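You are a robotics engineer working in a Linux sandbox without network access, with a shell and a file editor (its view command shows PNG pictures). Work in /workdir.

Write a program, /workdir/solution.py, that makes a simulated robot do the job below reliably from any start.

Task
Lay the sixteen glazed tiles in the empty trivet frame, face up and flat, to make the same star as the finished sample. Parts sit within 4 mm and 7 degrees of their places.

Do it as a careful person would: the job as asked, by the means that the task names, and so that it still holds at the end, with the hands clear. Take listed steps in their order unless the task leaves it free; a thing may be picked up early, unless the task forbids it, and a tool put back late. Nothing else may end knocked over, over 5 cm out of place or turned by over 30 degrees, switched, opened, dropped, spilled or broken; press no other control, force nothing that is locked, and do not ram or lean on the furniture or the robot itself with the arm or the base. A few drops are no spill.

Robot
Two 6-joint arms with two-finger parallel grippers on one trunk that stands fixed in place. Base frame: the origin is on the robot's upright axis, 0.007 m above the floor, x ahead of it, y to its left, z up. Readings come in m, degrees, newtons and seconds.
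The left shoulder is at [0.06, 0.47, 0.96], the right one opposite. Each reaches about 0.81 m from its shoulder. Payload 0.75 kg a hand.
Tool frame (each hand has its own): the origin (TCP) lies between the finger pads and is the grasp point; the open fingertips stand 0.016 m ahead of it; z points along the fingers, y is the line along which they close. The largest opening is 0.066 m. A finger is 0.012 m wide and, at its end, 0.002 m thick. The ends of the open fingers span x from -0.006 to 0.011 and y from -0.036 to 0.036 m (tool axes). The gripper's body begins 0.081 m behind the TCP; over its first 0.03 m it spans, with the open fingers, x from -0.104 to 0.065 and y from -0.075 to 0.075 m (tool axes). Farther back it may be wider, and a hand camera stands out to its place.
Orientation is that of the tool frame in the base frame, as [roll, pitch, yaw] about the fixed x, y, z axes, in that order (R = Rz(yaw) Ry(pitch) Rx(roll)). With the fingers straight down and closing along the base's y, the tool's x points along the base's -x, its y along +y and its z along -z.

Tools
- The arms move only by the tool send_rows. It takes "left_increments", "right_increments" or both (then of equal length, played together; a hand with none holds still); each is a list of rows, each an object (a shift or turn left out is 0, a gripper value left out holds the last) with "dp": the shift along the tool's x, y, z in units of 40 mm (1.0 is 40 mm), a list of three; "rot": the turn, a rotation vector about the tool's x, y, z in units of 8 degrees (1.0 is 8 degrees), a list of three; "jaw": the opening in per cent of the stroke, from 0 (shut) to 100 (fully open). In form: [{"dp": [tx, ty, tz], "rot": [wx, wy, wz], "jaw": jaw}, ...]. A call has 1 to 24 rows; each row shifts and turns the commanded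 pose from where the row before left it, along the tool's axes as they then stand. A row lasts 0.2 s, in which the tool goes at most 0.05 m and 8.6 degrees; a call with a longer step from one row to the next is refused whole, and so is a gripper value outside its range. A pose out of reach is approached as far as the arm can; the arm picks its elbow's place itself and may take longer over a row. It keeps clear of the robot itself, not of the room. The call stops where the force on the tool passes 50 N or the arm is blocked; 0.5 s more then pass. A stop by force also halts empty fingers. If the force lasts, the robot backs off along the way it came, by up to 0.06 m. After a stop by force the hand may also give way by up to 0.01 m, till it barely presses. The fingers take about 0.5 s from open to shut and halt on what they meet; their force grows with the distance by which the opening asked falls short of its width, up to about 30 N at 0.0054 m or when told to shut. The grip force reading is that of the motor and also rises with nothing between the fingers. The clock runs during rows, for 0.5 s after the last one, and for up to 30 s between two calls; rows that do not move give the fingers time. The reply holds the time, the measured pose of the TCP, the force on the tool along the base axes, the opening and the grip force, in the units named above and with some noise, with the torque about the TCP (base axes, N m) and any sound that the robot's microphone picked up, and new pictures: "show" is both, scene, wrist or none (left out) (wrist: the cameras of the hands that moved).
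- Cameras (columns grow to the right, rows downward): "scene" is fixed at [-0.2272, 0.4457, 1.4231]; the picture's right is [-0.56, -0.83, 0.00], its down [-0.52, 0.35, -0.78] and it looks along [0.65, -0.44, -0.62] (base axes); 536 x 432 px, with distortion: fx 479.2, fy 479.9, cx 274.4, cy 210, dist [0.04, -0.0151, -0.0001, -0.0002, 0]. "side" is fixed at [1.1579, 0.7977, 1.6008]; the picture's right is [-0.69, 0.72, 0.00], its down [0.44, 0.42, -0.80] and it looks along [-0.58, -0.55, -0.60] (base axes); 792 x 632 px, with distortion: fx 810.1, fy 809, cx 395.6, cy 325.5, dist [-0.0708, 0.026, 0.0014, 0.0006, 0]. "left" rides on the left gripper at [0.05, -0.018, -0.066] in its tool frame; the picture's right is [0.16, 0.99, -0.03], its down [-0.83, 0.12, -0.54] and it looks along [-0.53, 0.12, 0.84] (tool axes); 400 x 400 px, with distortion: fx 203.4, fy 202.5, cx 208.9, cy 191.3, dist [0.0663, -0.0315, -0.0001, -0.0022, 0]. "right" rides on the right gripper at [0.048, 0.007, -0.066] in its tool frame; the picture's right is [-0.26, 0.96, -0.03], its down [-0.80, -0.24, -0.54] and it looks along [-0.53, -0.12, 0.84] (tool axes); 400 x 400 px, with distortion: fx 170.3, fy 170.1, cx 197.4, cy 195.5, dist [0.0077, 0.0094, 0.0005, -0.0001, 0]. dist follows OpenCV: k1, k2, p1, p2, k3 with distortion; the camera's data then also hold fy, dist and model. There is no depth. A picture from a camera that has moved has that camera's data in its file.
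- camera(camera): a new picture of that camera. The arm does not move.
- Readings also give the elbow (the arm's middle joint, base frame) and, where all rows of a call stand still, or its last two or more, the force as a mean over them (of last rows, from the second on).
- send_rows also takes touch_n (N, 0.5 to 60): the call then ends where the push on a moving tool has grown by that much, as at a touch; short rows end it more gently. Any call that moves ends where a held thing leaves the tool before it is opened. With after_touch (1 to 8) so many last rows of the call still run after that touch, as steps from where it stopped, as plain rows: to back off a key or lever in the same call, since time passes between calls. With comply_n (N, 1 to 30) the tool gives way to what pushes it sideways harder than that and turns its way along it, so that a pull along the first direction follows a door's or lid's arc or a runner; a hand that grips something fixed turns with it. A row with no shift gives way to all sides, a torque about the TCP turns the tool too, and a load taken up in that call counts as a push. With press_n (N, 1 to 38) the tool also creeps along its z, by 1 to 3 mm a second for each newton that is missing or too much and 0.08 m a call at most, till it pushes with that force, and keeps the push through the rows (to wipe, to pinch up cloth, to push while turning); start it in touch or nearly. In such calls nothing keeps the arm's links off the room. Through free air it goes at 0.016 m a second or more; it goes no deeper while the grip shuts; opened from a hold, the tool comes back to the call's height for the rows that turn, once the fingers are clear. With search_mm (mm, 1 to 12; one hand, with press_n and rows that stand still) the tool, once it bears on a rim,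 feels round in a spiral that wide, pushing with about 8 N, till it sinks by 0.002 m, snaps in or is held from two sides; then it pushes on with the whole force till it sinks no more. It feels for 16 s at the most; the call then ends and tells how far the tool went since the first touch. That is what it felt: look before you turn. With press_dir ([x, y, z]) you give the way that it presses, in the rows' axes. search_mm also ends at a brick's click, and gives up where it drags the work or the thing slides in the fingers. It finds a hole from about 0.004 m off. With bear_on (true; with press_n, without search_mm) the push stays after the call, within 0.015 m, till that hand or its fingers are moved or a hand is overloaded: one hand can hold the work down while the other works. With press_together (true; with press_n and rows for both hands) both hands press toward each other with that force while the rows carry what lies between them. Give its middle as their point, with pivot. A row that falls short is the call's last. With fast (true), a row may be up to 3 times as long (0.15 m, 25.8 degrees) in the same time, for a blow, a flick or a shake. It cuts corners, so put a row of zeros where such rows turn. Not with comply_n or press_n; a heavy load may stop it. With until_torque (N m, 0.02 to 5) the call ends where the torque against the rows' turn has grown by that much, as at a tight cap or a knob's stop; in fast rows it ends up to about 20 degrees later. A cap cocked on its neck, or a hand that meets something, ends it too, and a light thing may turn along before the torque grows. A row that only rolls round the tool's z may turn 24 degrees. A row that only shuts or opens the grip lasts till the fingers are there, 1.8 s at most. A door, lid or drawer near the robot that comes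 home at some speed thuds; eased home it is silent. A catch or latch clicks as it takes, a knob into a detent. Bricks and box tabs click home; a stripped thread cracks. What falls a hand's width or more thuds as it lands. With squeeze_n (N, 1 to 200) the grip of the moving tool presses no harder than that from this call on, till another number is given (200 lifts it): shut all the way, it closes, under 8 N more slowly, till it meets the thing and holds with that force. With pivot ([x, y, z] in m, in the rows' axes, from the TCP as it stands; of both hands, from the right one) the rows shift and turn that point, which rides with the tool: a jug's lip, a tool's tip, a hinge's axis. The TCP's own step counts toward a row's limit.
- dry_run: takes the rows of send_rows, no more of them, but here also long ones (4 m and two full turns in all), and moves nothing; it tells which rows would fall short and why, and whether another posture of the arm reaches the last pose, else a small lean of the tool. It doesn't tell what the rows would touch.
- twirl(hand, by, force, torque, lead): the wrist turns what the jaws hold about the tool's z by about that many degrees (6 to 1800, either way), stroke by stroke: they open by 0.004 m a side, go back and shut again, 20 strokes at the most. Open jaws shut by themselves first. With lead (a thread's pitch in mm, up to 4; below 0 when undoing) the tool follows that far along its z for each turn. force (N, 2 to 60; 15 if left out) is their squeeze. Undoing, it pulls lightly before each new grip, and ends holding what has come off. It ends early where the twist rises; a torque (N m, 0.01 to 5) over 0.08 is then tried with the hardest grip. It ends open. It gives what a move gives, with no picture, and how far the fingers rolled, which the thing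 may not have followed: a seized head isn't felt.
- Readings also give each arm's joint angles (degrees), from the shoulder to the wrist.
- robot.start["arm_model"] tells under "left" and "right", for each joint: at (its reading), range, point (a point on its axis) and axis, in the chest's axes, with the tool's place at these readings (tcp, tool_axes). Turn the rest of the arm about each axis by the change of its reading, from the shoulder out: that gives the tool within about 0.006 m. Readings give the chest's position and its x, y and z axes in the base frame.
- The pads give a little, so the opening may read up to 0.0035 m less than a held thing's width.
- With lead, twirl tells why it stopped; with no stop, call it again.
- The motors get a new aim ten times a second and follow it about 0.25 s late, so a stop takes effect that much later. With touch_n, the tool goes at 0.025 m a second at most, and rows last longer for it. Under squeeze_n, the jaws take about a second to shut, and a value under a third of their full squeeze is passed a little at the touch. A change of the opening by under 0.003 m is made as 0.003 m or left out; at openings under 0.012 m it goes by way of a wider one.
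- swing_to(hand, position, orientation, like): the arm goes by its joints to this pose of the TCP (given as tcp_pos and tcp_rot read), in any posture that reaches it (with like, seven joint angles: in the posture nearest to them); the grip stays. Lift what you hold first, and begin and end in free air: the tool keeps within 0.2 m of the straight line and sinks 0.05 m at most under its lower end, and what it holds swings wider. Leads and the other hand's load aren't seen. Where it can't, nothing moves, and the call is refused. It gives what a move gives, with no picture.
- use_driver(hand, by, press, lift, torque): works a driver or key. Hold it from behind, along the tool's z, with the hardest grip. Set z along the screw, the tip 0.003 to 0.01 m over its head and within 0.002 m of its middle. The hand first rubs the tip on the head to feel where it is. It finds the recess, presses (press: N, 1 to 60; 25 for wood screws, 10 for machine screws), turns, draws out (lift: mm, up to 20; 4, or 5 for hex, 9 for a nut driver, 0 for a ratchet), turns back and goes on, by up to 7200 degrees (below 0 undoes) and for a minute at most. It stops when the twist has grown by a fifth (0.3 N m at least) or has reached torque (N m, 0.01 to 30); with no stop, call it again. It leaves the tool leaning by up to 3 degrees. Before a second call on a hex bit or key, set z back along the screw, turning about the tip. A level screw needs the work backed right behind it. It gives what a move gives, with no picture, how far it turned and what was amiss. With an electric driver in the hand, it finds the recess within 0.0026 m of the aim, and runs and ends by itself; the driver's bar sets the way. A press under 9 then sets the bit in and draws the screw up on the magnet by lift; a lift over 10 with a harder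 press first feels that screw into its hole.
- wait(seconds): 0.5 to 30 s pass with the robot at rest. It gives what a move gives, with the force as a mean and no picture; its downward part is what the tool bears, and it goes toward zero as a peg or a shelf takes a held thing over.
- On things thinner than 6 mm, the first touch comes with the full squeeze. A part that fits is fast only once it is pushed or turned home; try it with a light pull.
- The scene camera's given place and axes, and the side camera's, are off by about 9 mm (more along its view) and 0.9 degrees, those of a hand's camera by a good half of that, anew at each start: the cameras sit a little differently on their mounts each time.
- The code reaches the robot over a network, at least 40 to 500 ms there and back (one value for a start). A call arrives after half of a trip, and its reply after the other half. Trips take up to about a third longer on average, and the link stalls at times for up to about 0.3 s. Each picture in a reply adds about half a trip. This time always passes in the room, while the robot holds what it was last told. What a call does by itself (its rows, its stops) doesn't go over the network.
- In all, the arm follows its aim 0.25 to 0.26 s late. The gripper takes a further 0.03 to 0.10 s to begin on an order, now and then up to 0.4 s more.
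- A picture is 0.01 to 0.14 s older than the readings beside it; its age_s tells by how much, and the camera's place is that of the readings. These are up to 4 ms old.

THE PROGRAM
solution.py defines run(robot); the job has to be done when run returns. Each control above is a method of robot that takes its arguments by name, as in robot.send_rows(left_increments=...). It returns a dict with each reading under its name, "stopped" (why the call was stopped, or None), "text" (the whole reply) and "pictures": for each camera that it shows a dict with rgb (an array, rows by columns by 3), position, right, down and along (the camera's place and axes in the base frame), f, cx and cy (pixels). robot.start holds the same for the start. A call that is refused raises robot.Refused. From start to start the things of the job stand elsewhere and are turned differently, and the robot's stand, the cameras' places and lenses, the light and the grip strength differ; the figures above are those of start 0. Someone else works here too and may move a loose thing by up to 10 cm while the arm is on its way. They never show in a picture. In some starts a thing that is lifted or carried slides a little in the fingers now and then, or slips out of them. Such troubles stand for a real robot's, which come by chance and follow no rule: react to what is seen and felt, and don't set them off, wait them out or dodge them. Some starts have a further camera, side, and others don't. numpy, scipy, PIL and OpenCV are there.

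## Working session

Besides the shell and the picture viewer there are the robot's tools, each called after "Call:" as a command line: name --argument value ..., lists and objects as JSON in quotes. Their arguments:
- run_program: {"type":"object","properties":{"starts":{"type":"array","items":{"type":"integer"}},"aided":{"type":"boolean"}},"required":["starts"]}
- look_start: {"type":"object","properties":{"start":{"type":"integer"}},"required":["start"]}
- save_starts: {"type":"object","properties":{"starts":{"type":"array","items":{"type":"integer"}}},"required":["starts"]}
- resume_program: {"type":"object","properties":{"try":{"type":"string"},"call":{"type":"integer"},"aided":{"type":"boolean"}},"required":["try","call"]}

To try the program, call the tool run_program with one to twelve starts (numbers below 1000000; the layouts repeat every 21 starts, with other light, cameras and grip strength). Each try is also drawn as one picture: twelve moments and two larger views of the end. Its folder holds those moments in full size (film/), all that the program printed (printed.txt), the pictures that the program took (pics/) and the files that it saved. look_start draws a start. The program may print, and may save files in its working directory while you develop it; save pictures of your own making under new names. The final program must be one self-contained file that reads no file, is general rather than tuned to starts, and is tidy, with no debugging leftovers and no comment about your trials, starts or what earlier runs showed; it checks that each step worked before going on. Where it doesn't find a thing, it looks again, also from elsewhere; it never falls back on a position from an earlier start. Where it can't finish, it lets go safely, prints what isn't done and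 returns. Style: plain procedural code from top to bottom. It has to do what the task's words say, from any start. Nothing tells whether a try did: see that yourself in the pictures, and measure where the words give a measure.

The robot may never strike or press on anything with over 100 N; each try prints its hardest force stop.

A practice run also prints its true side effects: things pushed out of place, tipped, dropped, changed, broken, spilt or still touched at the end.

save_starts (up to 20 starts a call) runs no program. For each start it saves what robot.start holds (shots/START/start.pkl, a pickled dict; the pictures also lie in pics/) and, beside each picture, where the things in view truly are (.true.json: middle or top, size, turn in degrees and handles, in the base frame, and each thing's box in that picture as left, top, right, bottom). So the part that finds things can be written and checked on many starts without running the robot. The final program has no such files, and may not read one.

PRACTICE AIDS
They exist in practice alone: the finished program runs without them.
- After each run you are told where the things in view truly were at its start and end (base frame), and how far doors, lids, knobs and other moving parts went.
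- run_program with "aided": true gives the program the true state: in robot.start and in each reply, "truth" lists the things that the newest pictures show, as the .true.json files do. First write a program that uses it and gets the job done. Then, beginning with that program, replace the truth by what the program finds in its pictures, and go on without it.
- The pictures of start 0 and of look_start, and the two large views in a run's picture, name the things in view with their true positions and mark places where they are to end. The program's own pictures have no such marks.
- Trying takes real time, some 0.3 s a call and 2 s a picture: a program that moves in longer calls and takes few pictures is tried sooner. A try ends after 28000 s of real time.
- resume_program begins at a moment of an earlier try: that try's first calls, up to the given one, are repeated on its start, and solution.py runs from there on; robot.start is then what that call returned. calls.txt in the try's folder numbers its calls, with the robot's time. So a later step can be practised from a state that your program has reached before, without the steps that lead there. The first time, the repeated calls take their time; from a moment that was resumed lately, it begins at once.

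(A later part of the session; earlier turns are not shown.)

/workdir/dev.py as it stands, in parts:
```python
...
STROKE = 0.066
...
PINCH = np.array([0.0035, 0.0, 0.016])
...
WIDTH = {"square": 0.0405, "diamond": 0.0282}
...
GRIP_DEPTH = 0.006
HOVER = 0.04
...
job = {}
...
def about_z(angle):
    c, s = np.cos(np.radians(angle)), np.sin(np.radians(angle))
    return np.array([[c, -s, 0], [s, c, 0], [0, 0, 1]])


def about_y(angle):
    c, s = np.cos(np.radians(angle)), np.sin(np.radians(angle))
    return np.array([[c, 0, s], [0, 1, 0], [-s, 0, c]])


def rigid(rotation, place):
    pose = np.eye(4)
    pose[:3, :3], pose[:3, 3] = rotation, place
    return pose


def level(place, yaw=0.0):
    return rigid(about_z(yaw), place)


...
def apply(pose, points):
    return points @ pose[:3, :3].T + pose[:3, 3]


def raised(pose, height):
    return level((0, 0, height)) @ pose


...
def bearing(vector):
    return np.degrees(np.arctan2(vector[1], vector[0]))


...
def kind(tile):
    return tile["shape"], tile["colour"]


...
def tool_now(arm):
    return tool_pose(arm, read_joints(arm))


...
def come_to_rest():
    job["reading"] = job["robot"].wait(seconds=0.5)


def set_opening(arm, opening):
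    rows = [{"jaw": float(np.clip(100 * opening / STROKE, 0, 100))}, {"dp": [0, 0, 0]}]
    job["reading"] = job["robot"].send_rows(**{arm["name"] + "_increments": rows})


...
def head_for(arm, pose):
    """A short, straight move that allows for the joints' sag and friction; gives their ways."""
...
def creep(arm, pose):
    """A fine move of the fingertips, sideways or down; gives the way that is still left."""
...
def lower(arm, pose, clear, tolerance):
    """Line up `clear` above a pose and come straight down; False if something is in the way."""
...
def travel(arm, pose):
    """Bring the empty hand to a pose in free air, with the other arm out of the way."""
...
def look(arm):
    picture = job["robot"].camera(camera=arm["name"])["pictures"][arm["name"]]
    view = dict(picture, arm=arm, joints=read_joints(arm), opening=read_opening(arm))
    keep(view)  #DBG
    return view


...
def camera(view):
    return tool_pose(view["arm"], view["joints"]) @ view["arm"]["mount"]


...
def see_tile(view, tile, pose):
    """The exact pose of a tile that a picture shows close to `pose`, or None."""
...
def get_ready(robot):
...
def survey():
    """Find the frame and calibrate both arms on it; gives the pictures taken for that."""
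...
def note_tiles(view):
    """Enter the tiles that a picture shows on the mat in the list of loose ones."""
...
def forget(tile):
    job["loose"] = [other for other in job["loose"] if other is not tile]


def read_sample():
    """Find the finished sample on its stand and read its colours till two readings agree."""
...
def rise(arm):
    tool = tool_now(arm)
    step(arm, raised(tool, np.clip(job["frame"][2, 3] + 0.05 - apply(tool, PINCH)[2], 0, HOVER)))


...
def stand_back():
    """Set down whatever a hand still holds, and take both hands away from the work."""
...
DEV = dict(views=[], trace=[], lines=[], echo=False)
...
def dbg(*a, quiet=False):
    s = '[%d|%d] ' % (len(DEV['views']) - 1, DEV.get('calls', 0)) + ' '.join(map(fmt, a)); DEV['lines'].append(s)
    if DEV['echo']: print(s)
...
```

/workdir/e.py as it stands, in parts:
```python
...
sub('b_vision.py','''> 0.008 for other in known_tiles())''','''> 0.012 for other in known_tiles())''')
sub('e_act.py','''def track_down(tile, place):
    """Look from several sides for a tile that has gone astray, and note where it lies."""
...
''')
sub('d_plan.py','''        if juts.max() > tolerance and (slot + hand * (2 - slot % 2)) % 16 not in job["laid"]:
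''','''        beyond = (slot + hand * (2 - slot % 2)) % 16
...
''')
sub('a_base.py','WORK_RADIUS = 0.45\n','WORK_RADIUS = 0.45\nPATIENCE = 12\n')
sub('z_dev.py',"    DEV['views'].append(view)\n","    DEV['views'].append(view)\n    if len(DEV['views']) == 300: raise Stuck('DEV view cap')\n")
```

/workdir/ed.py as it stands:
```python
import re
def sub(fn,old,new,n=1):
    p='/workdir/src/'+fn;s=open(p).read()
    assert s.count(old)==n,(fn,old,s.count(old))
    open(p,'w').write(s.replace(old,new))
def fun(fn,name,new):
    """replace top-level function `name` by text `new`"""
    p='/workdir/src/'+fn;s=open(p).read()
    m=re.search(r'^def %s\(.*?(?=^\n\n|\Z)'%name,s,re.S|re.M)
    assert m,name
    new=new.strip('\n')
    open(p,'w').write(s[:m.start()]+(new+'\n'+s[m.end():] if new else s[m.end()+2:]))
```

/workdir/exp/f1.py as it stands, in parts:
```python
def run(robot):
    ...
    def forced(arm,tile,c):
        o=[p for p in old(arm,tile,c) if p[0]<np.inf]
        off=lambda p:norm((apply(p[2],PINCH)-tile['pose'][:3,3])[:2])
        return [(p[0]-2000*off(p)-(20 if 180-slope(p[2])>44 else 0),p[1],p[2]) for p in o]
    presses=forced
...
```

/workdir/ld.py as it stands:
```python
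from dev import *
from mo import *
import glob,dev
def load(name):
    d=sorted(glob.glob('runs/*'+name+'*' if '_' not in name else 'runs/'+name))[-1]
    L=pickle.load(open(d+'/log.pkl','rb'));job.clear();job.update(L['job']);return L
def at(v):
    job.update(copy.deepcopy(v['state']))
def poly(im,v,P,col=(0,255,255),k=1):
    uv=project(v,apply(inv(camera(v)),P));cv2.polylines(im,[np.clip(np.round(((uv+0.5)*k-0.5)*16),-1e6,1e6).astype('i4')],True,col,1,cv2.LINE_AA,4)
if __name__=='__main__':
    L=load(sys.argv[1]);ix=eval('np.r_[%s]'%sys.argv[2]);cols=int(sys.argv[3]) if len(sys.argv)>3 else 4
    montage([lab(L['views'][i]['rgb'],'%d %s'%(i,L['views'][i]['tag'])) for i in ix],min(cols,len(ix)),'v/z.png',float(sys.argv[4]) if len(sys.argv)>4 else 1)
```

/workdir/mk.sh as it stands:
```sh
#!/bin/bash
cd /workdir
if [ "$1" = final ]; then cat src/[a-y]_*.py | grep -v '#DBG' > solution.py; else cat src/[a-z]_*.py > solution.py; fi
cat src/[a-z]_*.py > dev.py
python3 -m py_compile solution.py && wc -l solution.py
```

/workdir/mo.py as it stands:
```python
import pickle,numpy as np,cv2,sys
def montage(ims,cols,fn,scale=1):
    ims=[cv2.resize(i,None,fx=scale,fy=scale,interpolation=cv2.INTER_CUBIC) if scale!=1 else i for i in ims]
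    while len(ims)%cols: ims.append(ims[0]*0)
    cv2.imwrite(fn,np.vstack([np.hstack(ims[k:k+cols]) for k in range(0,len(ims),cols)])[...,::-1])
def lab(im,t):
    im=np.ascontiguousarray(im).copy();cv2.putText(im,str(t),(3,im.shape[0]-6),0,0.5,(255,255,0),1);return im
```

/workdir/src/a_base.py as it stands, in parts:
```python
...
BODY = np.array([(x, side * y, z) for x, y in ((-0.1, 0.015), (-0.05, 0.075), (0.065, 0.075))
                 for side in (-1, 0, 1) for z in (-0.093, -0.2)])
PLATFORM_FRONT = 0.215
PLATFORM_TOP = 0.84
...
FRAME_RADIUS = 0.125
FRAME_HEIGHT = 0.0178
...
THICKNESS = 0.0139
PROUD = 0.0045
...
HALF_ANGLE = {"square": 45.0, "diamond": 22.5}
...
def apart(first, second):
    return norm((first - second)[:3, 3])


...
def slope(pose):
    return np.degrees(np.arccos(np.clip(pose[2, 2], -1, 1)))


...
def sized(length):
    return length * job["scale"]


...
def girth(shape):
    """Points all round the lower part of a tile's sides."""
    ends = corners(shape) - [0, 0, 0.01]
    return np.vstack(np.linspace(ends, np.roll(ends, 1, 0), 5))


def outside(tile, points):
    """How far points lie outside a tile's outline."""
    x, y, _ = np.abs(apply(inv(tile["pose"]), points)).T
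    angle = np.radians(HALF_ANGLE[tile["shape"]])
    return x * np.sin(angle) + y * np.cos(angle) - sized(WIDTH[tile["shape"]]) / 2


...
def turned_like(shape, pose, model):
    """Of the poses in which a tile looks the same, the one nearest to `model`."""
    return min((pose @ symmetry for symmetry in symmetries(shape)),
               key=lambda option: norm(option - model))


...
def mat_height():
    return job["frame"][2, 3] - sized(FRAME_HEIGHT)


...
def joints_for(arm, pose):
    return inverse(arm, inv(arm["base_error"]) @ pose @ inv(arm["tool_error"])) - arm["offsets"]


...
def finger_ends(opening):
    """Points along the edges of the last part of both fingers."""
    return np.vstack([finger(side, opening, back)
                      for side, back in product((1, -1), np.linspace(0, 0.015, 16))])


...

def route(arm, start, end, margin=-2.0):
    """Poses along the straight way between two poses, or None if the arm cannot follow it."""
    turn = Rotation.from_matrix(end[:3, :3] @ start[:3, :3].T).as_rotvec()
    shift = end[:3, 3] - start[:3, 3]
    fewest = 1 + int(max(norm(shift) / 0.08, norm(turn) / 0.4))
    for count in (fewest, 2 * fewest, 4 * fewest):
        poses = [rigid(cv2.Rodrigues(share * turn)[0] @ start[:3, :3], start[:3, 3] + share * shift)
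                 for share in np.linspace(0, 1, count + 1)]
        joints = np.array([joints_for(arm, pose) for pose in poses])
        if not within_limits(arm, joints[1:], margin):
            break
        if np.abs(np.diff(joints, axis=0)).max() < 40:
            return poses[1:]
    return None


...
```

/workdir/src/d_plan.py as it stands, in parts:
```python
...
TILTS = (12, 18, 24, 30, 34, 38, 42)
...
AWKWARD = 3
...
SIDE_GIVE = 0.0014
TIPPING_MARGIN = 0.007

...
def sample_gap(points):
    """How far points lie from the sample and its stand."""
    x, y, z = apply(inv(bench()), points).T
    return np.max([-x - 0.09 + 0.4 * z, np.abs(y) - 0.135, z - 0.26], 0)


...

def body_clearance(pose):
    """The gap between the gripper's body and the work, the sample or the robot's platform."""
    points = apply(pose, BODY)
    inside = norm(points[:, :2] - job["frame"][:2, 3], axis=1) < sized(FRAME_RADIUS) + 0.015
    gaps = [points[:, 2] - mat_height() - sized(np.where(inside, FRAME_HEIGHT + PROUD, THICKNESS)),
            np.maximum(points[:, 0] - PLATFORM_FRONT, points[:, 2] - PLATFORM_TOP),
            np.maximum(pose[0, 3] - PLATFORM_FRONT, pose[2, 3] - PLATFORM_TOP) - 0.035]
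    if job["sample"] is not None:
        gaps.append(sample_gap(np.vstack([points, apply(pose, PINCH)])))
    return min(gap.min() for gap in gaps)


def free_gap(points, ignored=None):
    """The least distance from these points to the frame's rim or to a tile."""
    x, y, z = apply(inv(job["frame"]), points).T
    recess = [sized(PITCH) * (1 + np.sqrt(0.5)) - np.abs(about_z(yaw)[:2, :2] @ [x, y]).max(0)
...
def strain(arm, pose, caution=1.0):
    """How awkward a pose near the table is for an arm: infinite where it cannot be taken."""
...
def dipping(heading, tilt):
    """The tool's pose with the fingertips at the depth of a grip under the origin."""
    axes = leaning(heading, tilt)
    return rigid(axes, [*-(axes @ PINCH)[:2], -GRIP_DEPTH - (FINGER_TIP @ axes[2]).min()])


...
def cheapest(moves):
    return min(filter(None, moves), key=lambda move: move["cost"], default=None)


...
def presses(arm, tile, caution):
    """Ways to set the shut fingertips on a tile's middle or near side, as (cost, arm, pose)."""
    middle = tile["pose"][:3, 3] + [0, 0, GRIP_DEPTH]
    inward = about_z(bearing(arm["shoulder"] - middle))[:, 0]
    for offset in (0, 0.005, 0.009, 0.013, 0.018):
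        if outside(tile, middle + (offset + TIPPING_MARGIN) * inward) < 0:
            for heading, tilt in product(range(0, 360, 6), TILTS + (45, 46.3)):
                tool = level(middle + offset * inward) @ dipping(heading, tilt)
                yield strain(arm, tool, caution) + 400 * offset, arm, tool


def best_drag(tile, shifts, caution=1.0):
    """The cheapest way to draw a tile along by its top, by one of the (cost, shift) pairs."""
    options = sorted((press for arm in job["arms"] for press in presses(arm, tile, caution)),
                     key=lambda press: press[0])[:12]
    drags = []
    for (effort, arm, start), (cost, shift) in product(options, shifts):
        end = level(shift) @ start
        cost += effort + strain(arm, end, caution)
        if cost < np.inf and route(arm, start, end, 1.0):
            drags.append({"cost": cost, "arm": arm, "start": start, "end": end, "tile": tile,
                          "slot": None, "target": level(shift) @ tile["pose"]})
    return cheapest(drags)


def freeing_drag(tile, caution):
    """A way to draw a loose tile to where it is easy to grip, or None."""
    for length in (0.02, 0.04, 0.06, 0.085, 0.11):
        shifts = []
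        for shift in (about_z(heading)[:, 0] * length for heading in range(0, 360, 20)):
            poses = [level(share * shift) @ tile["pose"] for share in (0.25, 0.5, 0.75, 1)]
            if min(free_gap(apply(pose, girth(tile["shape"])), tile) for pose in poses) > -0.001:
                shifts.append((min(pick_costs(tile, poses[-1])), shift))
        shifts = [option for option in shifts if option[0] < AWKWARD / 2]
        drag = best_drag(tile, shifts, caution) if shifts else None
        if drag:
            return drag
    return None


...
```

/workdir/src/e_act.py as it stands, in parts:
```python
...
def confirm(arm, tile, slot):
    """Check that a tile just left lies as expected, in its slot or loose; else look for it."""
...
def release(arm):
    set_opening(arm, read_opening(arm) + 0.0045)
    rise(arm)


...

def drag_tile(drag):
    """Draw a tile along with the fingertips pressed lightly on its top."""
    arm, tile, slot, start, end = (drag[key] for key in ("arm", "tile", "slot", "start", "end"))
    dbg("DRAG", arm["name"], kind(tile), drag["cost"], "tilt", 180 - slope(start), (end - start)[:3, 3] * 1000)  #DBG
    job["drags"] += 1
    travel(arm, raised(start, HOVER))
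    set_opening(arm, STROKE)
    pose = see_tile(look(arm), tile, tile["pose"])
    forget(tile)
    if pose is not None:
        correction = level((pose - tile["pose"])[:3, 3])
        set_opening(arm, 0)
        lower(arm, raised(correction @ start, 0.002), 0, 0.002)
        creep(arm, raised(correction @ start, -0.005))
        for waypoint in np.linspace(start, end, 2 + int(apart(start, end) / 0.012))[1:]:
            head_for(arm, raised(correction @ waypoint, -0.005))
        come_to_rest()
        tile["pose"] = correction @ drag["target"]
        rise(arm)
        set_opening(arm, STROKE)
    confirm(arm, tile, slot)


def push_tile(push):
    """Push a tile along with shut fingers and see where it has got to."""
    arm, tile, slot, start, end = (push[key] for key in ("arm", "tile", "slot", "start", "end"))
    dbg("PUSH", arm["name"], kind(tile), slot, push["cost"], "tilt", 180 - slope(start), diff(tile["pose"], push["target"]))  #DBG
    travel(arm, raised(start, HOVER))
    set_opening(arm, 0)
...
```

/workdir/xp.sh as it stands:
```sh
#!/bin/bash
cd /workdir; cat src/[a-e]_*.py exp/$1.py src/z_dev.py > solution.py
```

```bash
cd /workdir && cat > exp/f2.py <<'E'
def run(robot):
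    robot.start["pictures"].update(robot.camera(camera="left")["pictures"])
    get_ready(robot);views=survey()
    job['sample']=level((2,0,.9))@rigid(about_y(-70),(0,0,0))
    for v in views: note_tiles(v)
    arm=job['arms'][1]
    t=[t for t in job['loose'] if kind(t)==('square','red')][0];home=t['pose'][:3,3].copy()
    for tilt,depth,op,stp in [(18,5,0,12),(18,5,0,12),(34,5,0,12),(34,5,0,12),(42,5,0,12),(42,5,0,12),(42,2,0,12),(42,2,0,12),(42,10,0,12),(42,10,0,12),(42,5,14,12),(42,5,14,12),(42,5,0,3),(42,5,0,3),(45,5,0,12),(45,5,14,12)]:
        P=t['pose'].copy();b=bearing(P[:3,3]-arm['shoulder'])
        sgn=-1 if (P[:3,3]-home)@about_z(b)[:,0]>-.005 else 1
        shift=about_z(b)[:,0]*.024*sgn
        start=level(P[:3,3]+[0,0,GRIP_DEPTH])@dipping(b-15,tilt);end=level(shift)@start
        travel(arm,raised(start,HOVER));set_opening(arm,op/1000)
        lower(arm,raised(start,.002),0,.002);f0=np.array(job['reading']['right_contact_force'])
        creep(arm,raised(start,-depth/1000));F=[np.array(job['reading']['right_contact_force'])-f0];Z=[]
        for w in np.linspace(start,end,2+int(.024/(stp/1000)))[1:]:
            head_for(arm,raised(w,-depth/1000));Z.append((tool_now(arm)-w)[2,3]*1000)
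        come_to_rest();F.append(np.array(job['reading']['right_contact_force'])-f0);went=(apply(tool_now(arm),PINCH)-apply(start,PINCH))@shift/norm(shift)
        rise(arm);set_opening(arm,STROKE);v=look(arm)
        Q=next(filter(lambda p:p is not None,(see_tile(v,t,level(shift*s)@P) for s in (.5,0,1))),None)
        t['pose']=Q
        print(tilt,depth,op,stp,'dir',sgn,'hand %.1f got %.1f'%(went*1000,(Q-P)[:3,3]@shift/norm(shift)*1000),np.array(Z)[[0,-1]],F[0],F[1])
    stand_back()
E
./xp.sh f2
```

```text
(no output)
```

Call:
resume_program --try "024_start53" --call 395 --aided true

```text
start 53: the program ran to its end; ended at 754 s after 109 calls; force stops 0; side effects: none; picture: runs/028_start53/film.png
truly, at the start (base frame, m): empty trivet frame middle [0.545, 0.024, 0.763], turned -51.0 degrees; green square tile middle [0.669, 0.303, 0.761], turned -20.0 degrees; red square tile middle [0.508, 0.287, 0.761], turned 124.0 degrees; green square tile middle [0.413, 0.218, 0.761], turned -38.0 degrees; yellow square tile middle [0.613, 0.285, 0.761], turned -31.0 degrees; green square tile middle [0.674, -0.128, 0.761], turned -88.0 degrees; red square tile middle [0.503, -0.216, 0.761], turned 126.0 degrees; green square tile middle [0.435, -0.21, 0.761], turned 106.0 degrees; yellow square tile middle [0.602, -0.123, 0.761], turned 167.0 degrees; blue diamond tile middle [0.523, 0.217, 0.761], turned -39.0 degrees; white diamond tile middle [0.58, -0.253, 0.761], turned -82.0 degrees; blue diamond tile middle [0.668, 0.204, 0.761], turned -97.0 degrees; white diamond tile middle [0.529, -0.124, 0.761], turned 178.0 degrees; blue diamond tile middle [0.432, 0.314, 0.761], turned 74.0 degrees; white diamond tile middle [0.598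, 0.218, 0.761], turned -145.0 degrees; blue diamond tile middle [0.661, -0.217, 0.761], turned 0.0 degrees
truly, at the end (base frame, m): empty trivet frame middle [0.545, 0.024, 0.763], turned -51.0 degrees; green square tile middle [0.578, 0.085, 0.768], turned -29.0 degrees; red square tile middle [0.611, 0.043, 0.768], turned 16.0 degrees; green square tile middle [0.413, 0.218, 0.761], turned -38.0 degrees; yellow square tile middle [0.613, 0.285, 0.761], turned -31.0 degrees; green square tile middle [0.752, -0.191, 0.761], turned -92.0 degrees; red square tile middle [0.503, -0.216, 0.761], turned 126.0 degrees; green square tile middle [0.605, -0.008, 0.768], turned 152.0 degrees; yellow square tile middle [0.564, -0.042, 0.768], turned -163.0 degrees; blue diamond tile middle [0.523, 0.217, 0.761], turned -39.0 degrees; white diamond tile middle [0.58, -0.253, 0.761], turned -82.0 degrees; blue diamond tile middle [0.668, 0.204, 0.761], turned -97.0 degrees; white diamond tile middle [0.529, -0.124, 0.761], turned 178.0 degrees; blue diamond tile middle [0.432, 0.314, 0.761], turned 74.0 degrees; white diamond tile middle [0.598, 0.218, 0.761], turned -145.0 degrees; blue diamond tile middle [0.661, -0.217, 0.761], turned 0.0 degrees
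Traceback (most recent call last):
  File "solution.py", line 1780, in run
    try: real_run(Spy(robot))
         ~~~~~~~~^^^^^^^^^^^^
  File "solution.py", line 1729, in run
    for v in views: note_tiles(v)
                    ~~~~~~~~~~^^^
  File "solution.py", line 963, in note_tiles
    name_colours()
    ~~~~~~~~~~~~^^
  File "solution.py", line 968, in name_colours
    tiles, wanted = job["loose"], [slot_tile(slot) for slot in open_slots()]
                                   ~~~~~~~~~^^^^^^
  File "solution.py", line 190, in slot_tile
    return {"shape": slot_shape(slot), "colour": job["pattern"][slot],
                                                 ~~~~~~~~~~~~~~^^^^^^
IndexError: list index out of range

real 154 s, cpu 5 s, 23 views
```

```bash
cd /workdir && sed -i "s/^    job\['sample'\]=/    job['pattern']=['blue','red','white','green','blue','yellow','white','green']*2;job['sample']=/" exp/f2.py && ./xp.sh f2
```

```text
(no output)
```

Call:
resume_program --try "024_start53" --call 395 --aided true

```text
start 53: the program ran to its end; ended at 1260 s after 459 calls; force stops 0; side effects: none; picture: runs/029_start53/film.png
truly, at the start (base frame, m): empty trivet frame middle [0.545, 0.024, 0.763], turned -51.0 degrees; green square tile middle [0.669, 0.303, 0.761], turned -20.0 degrees; red square tile middle [0.508, 0.287, 0.761], turned 124.0 degrees; green square tile middle [0.413, 0.218, 0.761], turned -38.0 degrees; yellow square tile middle [0.613, 0.285, 0.761], turned -31.0 degrees; green square tile middle [0.674, -0.128, 0.761], turned -88.0 degrees; red square tile middle [0.503, -0.216, 0.761], turned 126.0 degrees; green square tile middle [0.435, -0.21, 0.761], turned 106.0 degrees; yellow square tile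 middle [0.602, -0.123, 0.761], turned 167.0 degrees; blue diamond tile middle [0.523, 0.217, 0.761], turned -39.0 degrees; white diamond tile middle [0.58, -0.253, 0.761], turned -82.0 degrees; blue diamond tile middle [0.668, 0.204, 0.761], turned -97.0 degrees; white diamond tile middle [0.529, -0.124, 0.761], turned 178.0 degrees; blue diamond tile middle [0.432, 0.314, 0.761], turned 74.0 degrees; white diamond tile middle [0.598, 0.218, 0.761], turned -145.0 degrees; blue diamond tile middle [0.661, -0.217, 0.761], turned 0.0 degrees
truly, at the end (base frame, m): empty trivet frame middle [0.545, 0.024, 0.763], turned -51.0 degrees; green square tile middle [0.578, 0.085, 0.768], turned -29.0 degrees; red square tile middle [0.611, 0.043, 0.768], turned 16.0 degrees; green square tile middle [0.413, 0.218, 0.761], turned -38.0 degrees; yellow square tile middle [0.613, 0.285, 0.761], turned -31.0 degrees; green square tile middle [0.752, -0.191, 0.761], turned -92.0 degrees; red square tile middle [0.495, -0.22, 0.761], turned 119.0 degrees; green square tile middle [0.605, -0.008, 0.768], turned 152.0 degrees; yellow square tile middle [0.564, -0.042, 0.768], turned -163.0 degrees; blue diamond tile middle [0.523, 0.217, 0.761], turned -39.0 degrees; white diamond tile middle [0.58, -0.253, 0.761], turned -82.0 degrees; blue diamond tile middle [0.668, 0.204, 0.761], turned -97.0 degrees; white diamond tile middle [0.529, -0.124, 0.761], turned 178.0 degrees; blue diamond tile middle [0.432, 0.314, 0.761], turned 74.0 degrees; white diamond tile middle [0.598, 0.218, 0.761], turned -145.0 degrees; blue diamond tile middle [0.661, -0.217, 0.761], turned 0.0 degrees
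18 5 0 12 dir -1 hand 20.1 got 16.4 [-0.12 -0.24] [-3.  -2.1  7.8] [ 4.7  1.5 -0.9]
18 5 0 12 dir 1 hand 25.3 got 25.7 [-0.5  -0.68] [-4.9 -3.5 10.8] [-5.4 -3.6  6.4]
34 5 0 12 dir -1 hand 20.0 got 17.1 [-0.1   0.01] [-5.5 -2.5  6.9] [ 3.3  2.6 -1.8]
34 5 0 12 dir 1 hand 26.7 got 27.2 [-0.56 -0.35] [-2.7 -1.6  5.6] [-3.3 -1.3  5. ]
42 5 0 12 dir -1 hand 19.7 got 15.8 [-0.25 -0.21] [-5.2 -3.4  7.4] [ 3.4  0.6 -1.9]
42 5 0 12 dir -1 hand 19.6 got 15.6 [-0.21 -0.24] [-4.8 -4.8  6. ] [ 4.1  2.  -2.5]
42 2 0 12 dir 1 hand 25.7 got 15.3 [-0.38 -0.02] [-1.7 -0.7  3.1] [-3.1 -1.6  2.2]
42 2 0 12 dir -1 hand 22.4 got 5.2 [-0.36 -0.18] [-0.9 -0.6  1.9] [ 3.5  2.3 -3.4]
42 10 0 12 dir -1 hand 15.5 got 18.8 [-0.8  -0.92] [-2.7 -1.6 11.2] [7.6 5.1 2.5]
42 10 0 12 dir 1 hand 29.0 got 31.0 [-1.03 -1.  ] [-6.1 -5.  13. ] [-6.8 -4.3 10.1]
42 5 14 12 dir -1 hand 20.1 got 15.1 [-0.38 -0.44] [-1.6 -0.8  5.9] [ 6.1  4.7 -3.2]
42 5 14 12 dir -1 hand 19.9 got 16.5 [-0.65 -0.56] [-2.4 -1.   7. ] [ 5.8  4.2 -1.4]
42 5 0 3 dir 1 hand 26.3 got 25.4 [-0.9 -1. ] [-4.7 -3.6  7.8] [-5.3 -2.5  4.7]
42 5 0 3 dir -1 hand 19.8 got 17.7 [-0.64 -0.48] [-4.1 -2.3  6.7] [ 4.2  1.5 -0.3]
45 5 0 12 dir 1 hand 27.4 got 1.2 [-0.68 -0.8 ] [1.8 0.2 3.7] [0.  0.1 4.5]
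45 5 14 12 dir 1 hand 27.1 got 2.4 [-0.63 -0.65] [-0.2  0.6  4.8] [0.6 0.2 3.1]
real 684 s, cpu 16 s, 39 views
```

```bash
cd /workdir && python3 - <<'E'
from ed import *
sub('d_plan.py','product(range(0, 360, 6), TILTS + (45, 46.3))','product(range(0, 360, 6), TILTS)')
sub('e_act.py','''        creep(arm, raised(correction @ start, -0.005))
''','''        creep(arm, raised(correction @ start, -0.005))
''')
sub('e_act.py','head_for(arm, raised(correction @ waypoint, -0.005))','head_for(arm, raised(correction @ waypoint, -0.008))')
E
sed -i 's/-(20 if 180-slope(p\[2\])>44 else 0)/-(20 if 180-slope(p[2])>41 else 0)/' exp/f1.py; ./mk.sh; ./xp.sh f1
```

```text
1762 solution.py
```

Call:
resume_program --try "024_start53" --call 395 --aided true

```text
start 53: the program ran to its end; ended at 1069 s after 307 calls; force stops 0; side effects: none; picture: runs/030_start53/film.png
truly, at the start (base frame, m): empty trivet frame middle [0.545, 0.024, 0.763], turned -51.0 degrees; green square tile middle [0.669, 0.303, 0.761], turned -20.0 degrees; red square tile middle [0.508, 0.287, 0.761], turned 124.0 degrees; green square tile middle [0.413, 0.218, 0.761], turned -38.0 degrees; yellow square tile middle [0.613, 0.285, 0.761], turned -31.0 degrees; green square tile middle [0.674, -0.128, 0.761], turned -88.0 degrees; red square tile middle [0.503, -0.216, 0.761], turned 126.0 degrees; green square tile middle [0.435, -0.21, 0.761], turned 106.0 degrees; yellow square tile middle [0.602, -0.123, 0.761], turned 167.0 degrees; blue diamond tile middle [0.523, 0.217, 0.761], turned -39.0 degrees; white diamond tile middle [0.58, -0.253, 0.761], turned -82.0 degrees; blue diamond tile middle [0.668, 0.204, 0.761], turned -97.0 degrees; white diamond tile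 middle [0.529, -0.124, 0.761], turned 178.0 degrees; blue diamond tile middle [0.432, 0.314, 0.761], turned 74.0 degrees; white diamond tile middle [0.598, 0.218, 0.761], turned -145.0 degrees; blue diamond tile middle [0.661, -0.217, 0.761], turned 0.0 degrees
truly, at the end (base frame, m): empty trivet frame middle [0.545, 0.024, 0.763], turned -51.0 degrees; green square tile middle [0.578, 0.085, 0.768], turned -29.0 degrees; red square tile middle [0.611, 0.043, 0.768], turned 16.0 degrees; green square tile middle [0.413, 0.218, 0.761], turned -38.0 degrees; yellow square tile middle [0.589, 0.293, 0.761], turned -31.0 degrees; green square tile middle [0.752, -0.191, 0.761], turned -92.0 degrees; red square tile middle [0.503, -0.216, 0.761], turned 126.0 degrees; yellow square tile middle [0.564, -0.042, 0.768], turned -163.0 degrees; blue diamond tile middle [0.523, 0.217, 0.761], turned -39.0 degrees; white diamond tile middle [0.58, -0.253, 0.761], turned -82.0 degrees; blue diamond tile middle [0.671, 0.203, 0.761], turned -96.0 degrees; white diamond tile middle [0.528, -0.126, 0.761], turned 171.0 degrees; blue diamond tile middle [0.432, 0.314, 0.761], turned 74.0 degrees; white diamond tile middle [0.6, 0.218, 0.761], turned -143.0 degrees; blue diamond tile middle [0.638, -0.227, 0.761], turned 1.0 degrees; white diamond tile middle [0.419, -0.135, 0.761], turned -66.0 degrees
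far ('square', 'green') [ 0.75 -0.19  0.77] 0.7479725081049052 12
('diamond', 'blue') tilt 42 q [ 13.36  58.21  59.39  50.64  42.27 105.76] off 5 want [-27.51  11.98] got [ 2.79 -0.76] slope 0 turn 1 True
('diamond', 'blue') tilt 42 q [ 33.    56.04  63.91 -50.88  43.05 -96.72] off 9 want [-27.68 -11.58] got [-23.18  -9.01] slope 0 turn 0 False
('diamond', 'white') tilt 42 q [10.79 51.6  73.25 56.65 51.45 82.12] off 5 want [-21.23  21.2 ] got [2.22 0.43] slope 1 turn 1 True
('square', 'yellow') tilt 42 q [ 3.74 48.86 79.13 58.61 50.34 78.15] off 13 want [-28.46   9.5 ] got [-23.41   9.42] slope 0 turn -0 False
('diamond', 'white') tilt 42 q [ 50.    49.78  77.1  -55.19  50.24 -77.08] off 5 want [-24.18 -17.75] got [-0.91 -1.63] slope 1 turn -6 True
real 476 s, cpu 31 s, 44 views
```

```bash
cd /workdir && python3 - <<'E'
from ed import *
sub('d_plan.py','TIPPING_MARGIN = 0.007','TIPPING_MARGIN = 0.0115')
fun('d_plan.py','body_clearance','''
def body_clearance(pose):
    """The gap between the gripper's body and the work, the sample or the robot's platform."""
    points = apply(pose, BODY)
    places = np.reshape([tile["pose"][:2, 3] for tile in job["loose"]], (-1, 1, 2))
    by_tile = np.any(norm(points[:, :2] - places, axis=2) < 0.07, 0)
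    by_frame = norm(points[:, :2] - job["frame"][:2, 3], axis=1) < sized(FRAME_RADIUS) + 0.015
    floor = mat_height() + sized(np.where(by_frame, FRAME_HEIGHT + PROUD, THICKNESS * by_tile))
    gaps = [points[:, 2] - floor,
            np.maximum(points[:, 0] - PLATFORM_FRONT, points[:, 2] - PLATFORM_TOP),
            np.maximum(pose[0, 3] - PLATFORM_FRONT, pose[2, 3] - PLATFORM_TOP) - 0.035]
    if job["sample"] is not None:
        gaps.append(sample_gap(np.vstack([points, apply(pose, PINCH)])))
    return min(gap.min() for gap in gaps)
''')
fun('d_plan.py','presses','''
def presses(arm, tile):
    """Poses that set the shut fingertips on a tile's middle or near side, each with a cost."""
    middle = tile["pose"][:3, 3] + [0, 0, GRIP_DEPTH]
    inward = about_z(bearing(arm["shoulder"] - middle))[:, 0]
    return [(200 * offset + tilt / 40, level(middle + offset * inward) @ dipping(heading, tilt))
            for offset in np.arange(0, 0.017, 0.004)
            if outside(tile, middle + (offset + TIPPING_MARGIN) * inward) < 0
            for heading, tilt in product(range(0, 360, 6), TILTS)]


def tugs(tile):
    """Poses that pinch a tile askew or by one end from far off, each with a cost."""
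    options = []
    for heading, askew, tilt, offset in product(side_headings(tile["shape"]), range(-24, 25, 4),
                                                (42, 45, 48), (0, 0.006, 0.012)):
        tool = (tile["pose"] @ level((0, 0, 0), heading) @ level((-offset, 0, 0))
                @ dipping(askew, tilt))
        options.append((4 + abs(askew) / 12 + 150 * offset, tool))
    return options


def drag_holds(tile, caution):
    """The handiest ways to get hold of a tile so as to draw it along."""
    holds = []
    for arm, pinch in product(job["arms"], (False, True)):
        for extra, tool in tugs(tile) if pinch else presses(arm, tile):
            cost = extra + strain(arm, tool, caution)
            if cost < np.inf and not (pinch and free_gap(apply(tool, finger_ends(STROKE))) < 0.002):
                holds.append({"cost": cost, "arm": arm, "start": tool, "pinch": pinch})
    return sorted(holds, key=lambda hold: hold["cost"])[:12]
''')
fun('d_plan.py','best_drag','''
def best_drag(tile, shifts, caution=1.0):
    """The cheapest way to draw a tile along by one of the (cost, shift) pairs, or None."""
    drags = []
    for hold, (cost, shift) in product(drag_holds(tile, caution) if shifts else [], shifts):
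        end = level(shift) @ hold["start"]
        cost += hold["cost"] + strain(hold["arm"], end, caution)
        if cost < np.inf and route(hold["arm"], hold["start"], end, 1.0):
            drags.append(dict(hold, cost=cost, end=end, tile=tile, slot=None,
                              target=level(shift) @ tile["pose"]))
    return cheapest(drags)
''')
sub('d_plan.py','''        shifts = [option for option in shifts if option[0] < AWKWARD / 2]
        drag = best_drag(tile, shifts, caution) if shifts else None
''','''        drag = best_drag(tile, [option for option in shifts if option[0] < AWKWARD / 2], caution)
''')
fun('d_plan.py','grips','''
def side_headings(shape):
    angle = HALF_ANGLE[shape]
    return angle, -angle, 180 + angle, 180 - angle


def grips(shape):
    """Tool poses, in a tile's axes, that pinch the upper half of two opposite sides."""
    return [dipping(heading, tilt) for tilt, heading in product(TILTS, side_headings(shape))]
''')
fun('e_act.py','drag_tile','''
def drag_tile(drag):
    """Draw a tile along, pinched by one end or with the shut fingertips pressed on its top."""
    arm, tile = drag["arm"], drag["tile"]
    dbg("DRAG", arm["name"], kind(tile), drag["cost"], "tilt", 180 - slope(drag["start"]), (drag["end"] - drag["start"])[:3, 3] * 1000, "pinch" * drag["pinch"])  #DBG
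    job["drags"] += 1
    travel(arm, raised(drag["start"], HOVER))
    set_opening(arm, STROKE)
    pose = see_tile(look(arm), tile, tile["pose"])
    forget(tile)
    if pose is not None:
        correction = level((pose - tile["pose"])[:3, 3])
        start, end, tile["pose"] = (correction @ drag[key] for key in ("start", "end", "target"))
        job["setbacks"] += [start, start]
        if drag["pinch"]:
            lower(arm, start, GRIP_DEPTH, 0.002)
            set_opening(arm, 0)
            slide(arm, raised(start, 0.002), raised(end, 0.002))
            release(arm)
        else:
            set_opening(arm, 0)
            lower(arm, raised(start, 0.002), 0, 0.002)
            creep(arm, raised(start, -0.005))
            slide(arm, raised(start, -0.008), raised(end, -0.008))
            rise(arm)
        set_opening(arm, STROKE)
    confirm(arm, tile, drag["slot"])
''')
sub('a_base.py','''def route(arm''','''def slide(arm, start, end):
    for waypoint in np.linspace(start, end, 2 + int(apart(start, end) / 0.012))[1:]:
        head_for(arm, waypoint)
    come_to_rest()


def route(arm''')
E
cat > exp/f1.py <<'E'
def run(robot):
    global presses,tugs
    robot.start["pictures"].update(robot.camera(camera="left")["pictures"])
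    get_ready(robot);views=survey();read_sample()
    for v in views: note_tiles(v)
    dist=lambda t:min(norm((t['pose'][:3,3]-a['shoulder'])[:2]) for a in job['arms'])
    far=max(job['loose'],key=dist);print('far',kind(far),far['pose'][:3,3],dist(far),len(job['loose']))
    def go(t,d):
        P=t['pose'].copy();n=len(DEV['lines']);drag_tile(d);Q=job['loose'][-1]['pose'];h=bearing((inv(P)@d['start'])[:,2])
        print(kind(t),d['pinch'],'tilt %.0f'%(180-slope(d['start'])),'askew %.0f'%min(((h-x+180)%360-180 for x in side_headings(t['shape'])),key=abs),'q',joints_for(d['arm'],d['start'])[1].round(1),'off %.0f'%(1000*norm((apply(d['start'],PINCH)-P[:3,3])[:2])),'want',(d['target']-P)[:2,3]*1000,'got',(Q-P)[:2,3]*1000,'slope %.0f'%slope(Q),'turn %.0f'%bearing((inv(P)@turned_like(t['shape'],Q,P))[:,0]),'TRACK' in ''.join(DEV['lines'][n:]),[l.split('lowered')[1] for l in DEV['lines'][n:] if 'lowered' in l])
    d=freeing_drag(far,1.0) or freeing_drag(far,.6)
    if d: go(far,d)
    old=tugs;presses=lambda a,t:[]
    tugs=lambda t:[(-3*c-.7*(180-slope(T)),T) for c,T in old(t)]
    for t in sorted(job['loose'],key=dist)[::-1][:9]:
        a=min(job['arms'],key=lambda a:norm(t['pose'][:3,3]-a['shoulder']));b=bearing(a['shoulder']-t['pose'][:3,3])
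        S=[(abs(k)/20,about_z(b+k)[:,0]*.03) for k in (0,20,-20,40,-40)]
        S=[s for s in S if free_gap(apply(level(s[1])@t['pose'],girth(t['shape'])),t)>.002]
        d=best_drag(t,S)
        if d: go(t,d)
    stand_back()
E
./mk.sh; OMP_NUM_THREADS=1 python3 t17.py 12 33; ./xp.sh f1
```

```text
1797 solution.py
12 0 l5/3.7(L4) l*/3.0P l*/3.7 l*/2.1 15s
33 0 l5/5.4(L4) l*/3.3P l*/5.0 l*/3.1 15s
```

Call:
resume_program --try "024_start53" --call 395 --aided true

```text
start 53: the program ran to its end; ended at 1350 s after 486 calls; force stops 0; side effects: none; picture: runs/031_start53/film.png
truly, at the start (base frame, m): empty trivet frame middle [0.545, 0.024, 0.763], turned -51.0 degrees; green square tile middle [0.669, 0.303, 0.761], turned -20.0 degrees; red square tile middle [0.508, 0.287, 0.761], turned 124.0 degrees; green square tile middle [0.413, 0.218, 0.761], turned -38.0 degrees; yellow square tile middle [0.613, 0.285, 0.761], turned -31.0 degrees; green square tile middle [0.674, -0.128, 0.761], turned -88.0 degrees; red square tile middle [0.503, -0.216, 0.761], turned 126.0 degrees; green square tile middle [0.435, -0.21, 0.761], turned 106.0 degrees; yellow square tile middle [0.602, -0.123, 0.761], turned 167.0 degrees; blue diamond tile middle [0.523, 0.217, 0.761], turned -39.0 degrees; white diamond tile middle [0.58, -0.253, 0.761], turned -82.0 degrees; blue diamond tile middle [0.668, 0.204, 0.761], turned -97.0 degrees; white diamond tile middle [0.529, -0.124, 0.761], turned 178.0 degrees; blue diamond tile middle [0.432, 0.314, 0.761], turned 74.0 degrees; white diamond tile middle [0.598, 0.218, 0.761], turned -145.0 degrees; blue diamond tile middle [0.661, -0.217, 0.761], turned 0.0 degrees
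truly, at the end (base frame, m): empty trivet frame middle [0.545, 0.024, 0.763], turned -51.0 degrees; green square tile middle [0.578, 0.085, 0.768], turned -29.0 degrees; red square tile middle [0.611, 0.043, 0.768], turned 16.0 degrees; green square tile middle [0.413, 0.218, 0.761], turned -38.0 degrees; yellow square tile middle [0.636, 0.279, 0.761], turned -31.0 degrees; green square tile middle [0.752, -0.191, 0.761], turned -92.0 degrees; red square tile middle [0.491, -0.206, 0.761], turned 118.0 degrees; green square tile middle [0.605, -0.008, 0.768], turned 152.0 degrees; yellow square tile middle [0.564, -0.042, 0.768], turned -163.0 degrees; blue diamond tile middle [0.524, 0.188, 0.761], turned -78.0 degrees; white diamond tile middle [0.572, -0.218, 0.761], turned -82.0 degrees; blue diamond tile middle [0.685, 0.181, 0.761], turned -67.0 degrees; white diamond tile middle [0.557, -0.123, 0.761], turned 176.0 degrees; blue diamond tile middle [0.432, 0.314, 0.761], turned 74.0 degrees; white diamond tile middle [0.594, 0.198, 0.761], turned -113.0 degrees; blue diamond tile middle [0.682, -0.204, 0.761], turned 27.0 degrees
far ('square', 'green') [ 0.75 -0.19  0.77] 0.7484486078520107 12
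('diamond', 'blue') True tilt 42 askew 24 q 55.6 off 12 want [-27.52  11.95] got [ 16.09 -22.18] slope 2 turn 30 True [' [-0.02 -0.44 -0.53] 0']
('diamond', 'blue') True tilt 45 askew 24 q 51.1 off 12 want [-27.68 -11.57] got [20.7  13.37] slope 2 turn 27 True [' [-0.47 -0.54 -0.28] 0']
('diamond', 'white') True tilt 45 askew 24 q 66.3 off 12 want [-21.25  21.18] got [ -3.06 -19.94] slope 1 turn 32 True [' [-0.41  0.02 -0.21] 0']
('square', 'yellow') True tilt 45 askew 24 q 44.9 off 12 want [-28.47   9.46] got [24.4  -5.66] slope 1 turn -0 True [' [0.52 0.48 0.23] 0']
('diamond', 'white') True tilt 42 askew 0 q 40.3 off 12 want [-24.19 -17.75] got [28.7   1.28] slope 0 turn -2 True [' [-0.15  0.39 -0.07] 0']
('diamond', 'white') True tilt 45 askew -21 q 59.0 off 12 want [-27.7  -11.52] got [-8.07 34.76] slope 0 turn -0 True [' [ 0.68 -0.37 -0.34] 0']
('diamond', 'blue') True tilt 45 askew -24 q 44.6 off 12 want [-26.37  14.3 ] got [  0.74 -28.03] slope 1 turn -38 True [' [-1.11  0.42 -0.54] 0']
('square', 'red') True tilt 45 askew 24 q 49.4 off 12 want [-26.07 -14.84] got [-12.88  11.21] slope 1 turn -8 True [' [ 0.79 -0.15  0.3 ] 0']
real 706 s, cpu 49 s, 65 views
```

```bash
cd /workdir && python3 - <<'E'
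from ed import *
fun('d_plan.py','tugs','''
def tugs(tile):
    """Poses that pinch a tile from far off, askew or near one end, each with a cost."""
    shape, options = tile["shape"], []
    for heading, askew, tilt in product(side_headings(shape), range(-18, 19, 3), (42, 45, 48)):
        offset = GRIP_PLAY[shape] - WIDTH[shape] / 2 * np.tan(np.radians(abs(askew)))
        grip = level((0, 0, 0), heading) @ level((-offset, 0, 0)) @ dipping(askew, tilt)
        options.append((4 + abs(askew) / 6, tile["pose"] @ grip))
    return options
''')
sub('d_plan.py','TIPPING_MARGIN = 0.0115\n','TIPPING_MARGIN = 0.0115\nGRIP_PLAY = {"square": 0.014, "diamond": 0.0045}\n')
E
./mk.sh; cat > t61.py <<'E'
from ld import *
L=load('031_start53');at(L['views'][25])
t=max(job['loose'],key=lambda t:t['pose'][0,3])
for alone in (0,1):
    if alone: job['loose']=[t]
    for c in (1,.6):
        H=drag_holds(t,c);print(alone,c,len(H))
        for d in H[:4]:
            h=bearing((inv(t['pose'])@d['start'])[:,2])
            print('  ',d['cost'],d['pinch'],180-slope(d['start']),min(((h-x+180)%360-180 for x in side_headings(t['shape'])),key=abs),joints_for(d['arm'],d['start']),body_clearance(d['start']))
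        print(freeing_drag(t,c) is not None)
E
OMP_NUM_THREADS=1 python3 t61.py
```

```text
1797 solution.py
0 1 0
False
0 0.6 0
False
1 1 2
   9.639097945132432 True 47.97984936654984 -15.0 [ 20.26  67.75  44.17  15.2   21.53 159.65] 0.006719296909154071
   10.199212276620646 True 47.980761111795545 -18.0 [ 21.14  67.84  43.99   7.05  20.89 169.89] 0.006716156576815124
True
1 0.6 4
   8.824589736534953 True 47.97819395442451 -9.0 [ 18.51  68.16  43.32  28.28  24.7  142.43] 0.006725135551022943
   9.150101642046728 True 47.97899286412914 -12.0 [ 19.38  67.86  43.94  22.38  22.84 150.39] 0.006722291206345821
   9.639097945132432 True 47.97984936654984 -15.0 [ 20.26  67.75  44.17  15.2   21.53 159.65] 0.006719296909154071
   10.199212276620646 True 47.980761111795545 -18.0 [ 21.14  67.84  43.99   7.05  20.89 169.89] 0.006716156576815124
True
```

```bash
cd /workdir && python3 - <<'E'
s=open('exp/f1.py').read()
s=s.replace("    d=freeing_drag(far,1.0)","""    for t in [t for t in job['loose'] if t is not far and apart(t['pose'],far['pose'])<.2]:
        for y in (-.1,-.08,-.06):
            d=best_drag(t,[(0,np.array([-.01,y,0]))])
            if d: go(t,d);break
    d=freeing_drag(far,1.0)""").replace("-3*c-.7*","-3*c-2*").replace("[::-1][:9]","[::-1][:11]")
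open('exp/f1.py','w').write(s)
E
./xp.sh f1
```

```text
(no output)
```

Call:
resume_program --try "024_start53" --call 395 --aided true

```text
start 53: the program ran to its end; ended at 1295 s after 474 calls; force stops 0; side effects: none; picture: runs/032_start53/film.png
truly, at the start (base frame, m): empty trivet frame middle [0.545, 0.024, 0.763], turned -51.0 degrees; green square tile middle [0.669, 0.303, 0.761], turned -20.0 degrees; red square tile middle [0.508, 0.287, 0.761], turned 124.0 degrees; green square tile middle [0.413, 0.218, 0.761], turned -38.0 degrees; yellow square tile middle [0.613, 0.285, 0.761], turned -31.0 degrees; green square tile middle [0.674, -0.128, 0.761], turned -88.0 degrees; red square tile middle [0.503, -0.216, 0.761], turned 126.0 degrees; green square tile middle [0.435, -0.21, 0.761], turned 106.0 degrees; yellow square tile middle [0.602, -0.123, 0.761], turned 167.0 degrees; blue diamond tile middle [0.523, 0.217, 0.761], turned -39.0 degrees; white diamond tile middle [0.58, -0.253, 0.761], turned -82.0 degrees; blue diamond tile middle [0.668, 0.204, 0.761], turned -97.0 degrees; white diamond tile middle [0.529, -0.124, 0.761], turned 178.0 degrees; blue diamond tile middle [0.432, 0.314, 0.761], turned 74.0 degrees; white diamond tile middle [0.598, 0.218, 0.761], turned -145.0 degrees; blue diamond tile middle [0.661, -0.217, 0.761], turned 0.0 degrees
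truly, at the end (base frame, m): empty trivet frame middle [0.545, 0.024, 0.763], turned -51.0 degrees; green square tile middle [0.578, 0.085, 0.768], turned -29.0 degrees; red square tile middle [0.611, 0.043, 0.768], turned 16.0 degrees; green square tile middle [0.395, 0.23, 0.761], turned -19.0 degrees; yellow square tile middle [0.593, 0.289, 0.761], turned -10.0 degrees; green square tile middle [0.752, -0.191, 0.761], turned -92.0 degrees; red square tile middle [0.473, -0.224, 0.761], turned 148.0 degrees; yellow square tile middle [0.564, -0.042, 0.768], turned -163.0 degrees; blue diamond tile middle [0.498, 0.23, 0.761], turned -20.0 degrees; white diamond tile middle [0.559, -0.296, 0.761], turned -98.0 degrees; blue diamond tile middle [0.65, 0.211, 0.761], turned -102.0 degrees; white diamond tile middle [0.529, -0.124, 0.761], turned 178.0 degrees; blue diamond tile middle [0.432, 0.314, 0.761], turned 74.0 degrees; white diamond tile middle [0.58, 0.24, 0.761], turned -161.0 degrees; blue diamond tile middle [0.637, -0.329, 0.761], turned 16.0 degrees; white diamond tile middle [0.398, -0.153, 0.761], turned -83.0 degrees
far ('square', 'green') [ 0.75 -0.19  0.77] 0.7473761792034617 12
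('diamond', 'blue') False tilt 24 askew 7 q 57.1 off 0 want [ -10. -100.] got [ -9.91 -88.25] slope 0 turn -0 False [' [ 0.59 -0.28  0.37] 0']
('diamond', 'white') False tilt 12 askew -21 q 47.3 off 0 want [ -10. -100.] got [  6.12 -38.76] slope 1 turn 3 True [' [ 0.43  0.29 -0.43] 0']
('diamond', 'blue') True tilt 42 askew 18 q 59.0 off 0 want [-27.5   11.98] got [-27.77  10.98] slope 0 turn 18 False [' [-0.33 -0.46  0.13] 0']
('diamond', 'blue') True tilt 48 askew 18 q 47.5 off 0 want [-17.04 -24.69] got [-13.19 -22.85] slope 0 turn 15 False [' [-0.59  0.14 -0.82] 0']
('diamond', 'white') True tilt 42 askew -18 q 43.9 off 0 want [-21.23  21.2 ] got [-17.8  21.5] slope 0 turn -17 False [' [ 0.59 -0.01  0.25] 0']
('square', 'yellow') True tilt 48 askew 18 q 47.3 off 7 want [-28.45   9.5 ] got [-19.89   5.02] slope 0 turn 20 False [' [-0.03  0.56 -0.28] 0']
('diamond', 'white') True tilt 48 askew -18 q 44.7 off 0 want [-28.43  -9.57] got [-26.6   -5.27] slope 1 turn -19 False [' [-0.31 -0.12 -0.19] 0']
('diamond', 'blue') True tilt 42 askew 18 q 37.4 off 0 want [-26.36  14.33] got [-24.77  14.15] slope 0 turn 19 False [' [0.57 0.06 0.44] 0']
('square', 'red') True tilt 48 askew 18 q 48.1 off 7 want [-26.07 -14.85] got [-29.23  -7.67] slope 0 turn 22 False [' [-0.06  0.25  0.07] 0']
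('diamond', 'white') True tilt 48 askew -18 q 35.2 off 0 want [-22.  -20.4] got [-19.76 -17.31] slope 0 turn -17 False [' [-0.96  0.32  0.42] 0']
('square', 'green') True tilt 48 askew 18 q 30.2 off 7 want [-24.51  17.3 ] got [-17.44  12.67] slope 0 turn 19 False [' [ 0.22 -0.06  0.2 ] 0']
real 696 s, cpu 25 s, 50 views
```

```bash
cd /workdir && ./mk.sh; grep -E "calib|DRAG" runs/032_start53/dbg.txt | head -5 | cut -c1-330; grep calib runs/031_start53/dbg.txt | cut -c1-330;  sed -i "s/031_start53');at(L\['views'\]\[25\])/032_start53');at(L['views'][32])/" t61.py; OMP_NUM_THREADS=1 python3 t61.py
```

```text
1797 solution.py
[22|109] calib [548.64  23.56 771.68] -2.77 [-0.11 -1.02  0.03  0.26 -0.38 -0.04  0.99  0.14  0.26 -2.75 -1.73 -2.78 -0.63  0.04 -0.33 -0.07 -0.02  0.03] [ 0.08  1.02 -0.05  0.05  0.07 -0.01 -0.32 -0.27  0.34  0.35 -0.8   0.8  -0.95  0.15  0.06 -0.17 -0.11  0.01] 8:0.09 8:0.15 8:0.15 7:0.12 7:0.06 7:0.13 5:0.22 7:0.24 4:0.11 3:0
[24|124] DRAG right ('diamond', 'blue') 1.14 tilt 24.00 [ -10. -100.    0.] 
[26|160] DRAG right ('diamond', 'white') 0.62 tilt 12.00 [ -10. -100.    0.] 
[31|210] DRAG left ('diamond', 'blue') -102.94 tilt 42.00 [-27.5   11.98   0.  ] pinch
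[33|240] DRAG right ('diamond', 'blue') -109.99 tilt 48.04 [-17.04 -24.69   0.  ] pinch
[22|109] calib [548.42  24.51 771.05] -2.75 [-0.1  -0.59  0.13  0.39 -0.24 -0.04  0.96 -0.07  0.35 -2.74 -1.72 -2.71 -0.78  0.08 -0.02 -0.05 -0.02  0.03] [ 0.07  0.6  -0.16  0.2  -0.07 -0.01 -0.23  0.05  0.27  0.36 -0.93  0.75 -0.36  0.19  0.12 -0.13 -0.26  0.01] 8:0.11 8:0.16 8:0.09 7:0.11 7:0.09 6:0.18 6:0.16 7:0.08 4:0.13 3:0
0 1 0
False
0 0.6 0
False
1 1 4
   8.553868612390442 True 47.98308581930334 -9.0 [ 18.52  67.97  43.65  28.34  24.64 142.42] 0.006708740651223399
   9.015841960981673 True 47.984042994636326 -12.0 [ 19.38  67.68  44.27  22.47  22.78 150.36] 0.006705632394728656
   9.531303651317831 True 47.985043910440936 -15.0 [ 20.26  67.57  44.49  15.34  21.48 159.57] 0.006702414427281922
   10.070089586542645 True 47.98608582127841 -18.0 [ 21.14  67.66  44.31   7.24  20.84 169.76] 0.006699092059936795
True
1 0.6 5
   8.305185304758467 True 47.98217501002526 -6.0 [ 17.67  68.47  42.63  32.93  26.94 135.8 ] 0.006711733965091726
   8.553868612390442 True 47.98308581930334 -9.0 [ 18.52  67.97  43.65  28.34  24.64 142.42] 0.006708740651223399
   9.015841960981673 True 47.984042994636326 -12.0 [ 19.38  67.68  44.27  22.47  22.78 150.36] 0.006705632394728656
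   9.531303651317831 True 47.985043910440936 -15.0 [ 20.26  67.57  44.49  15.34  21.48 159.57] 0.006702414427281922
True
```

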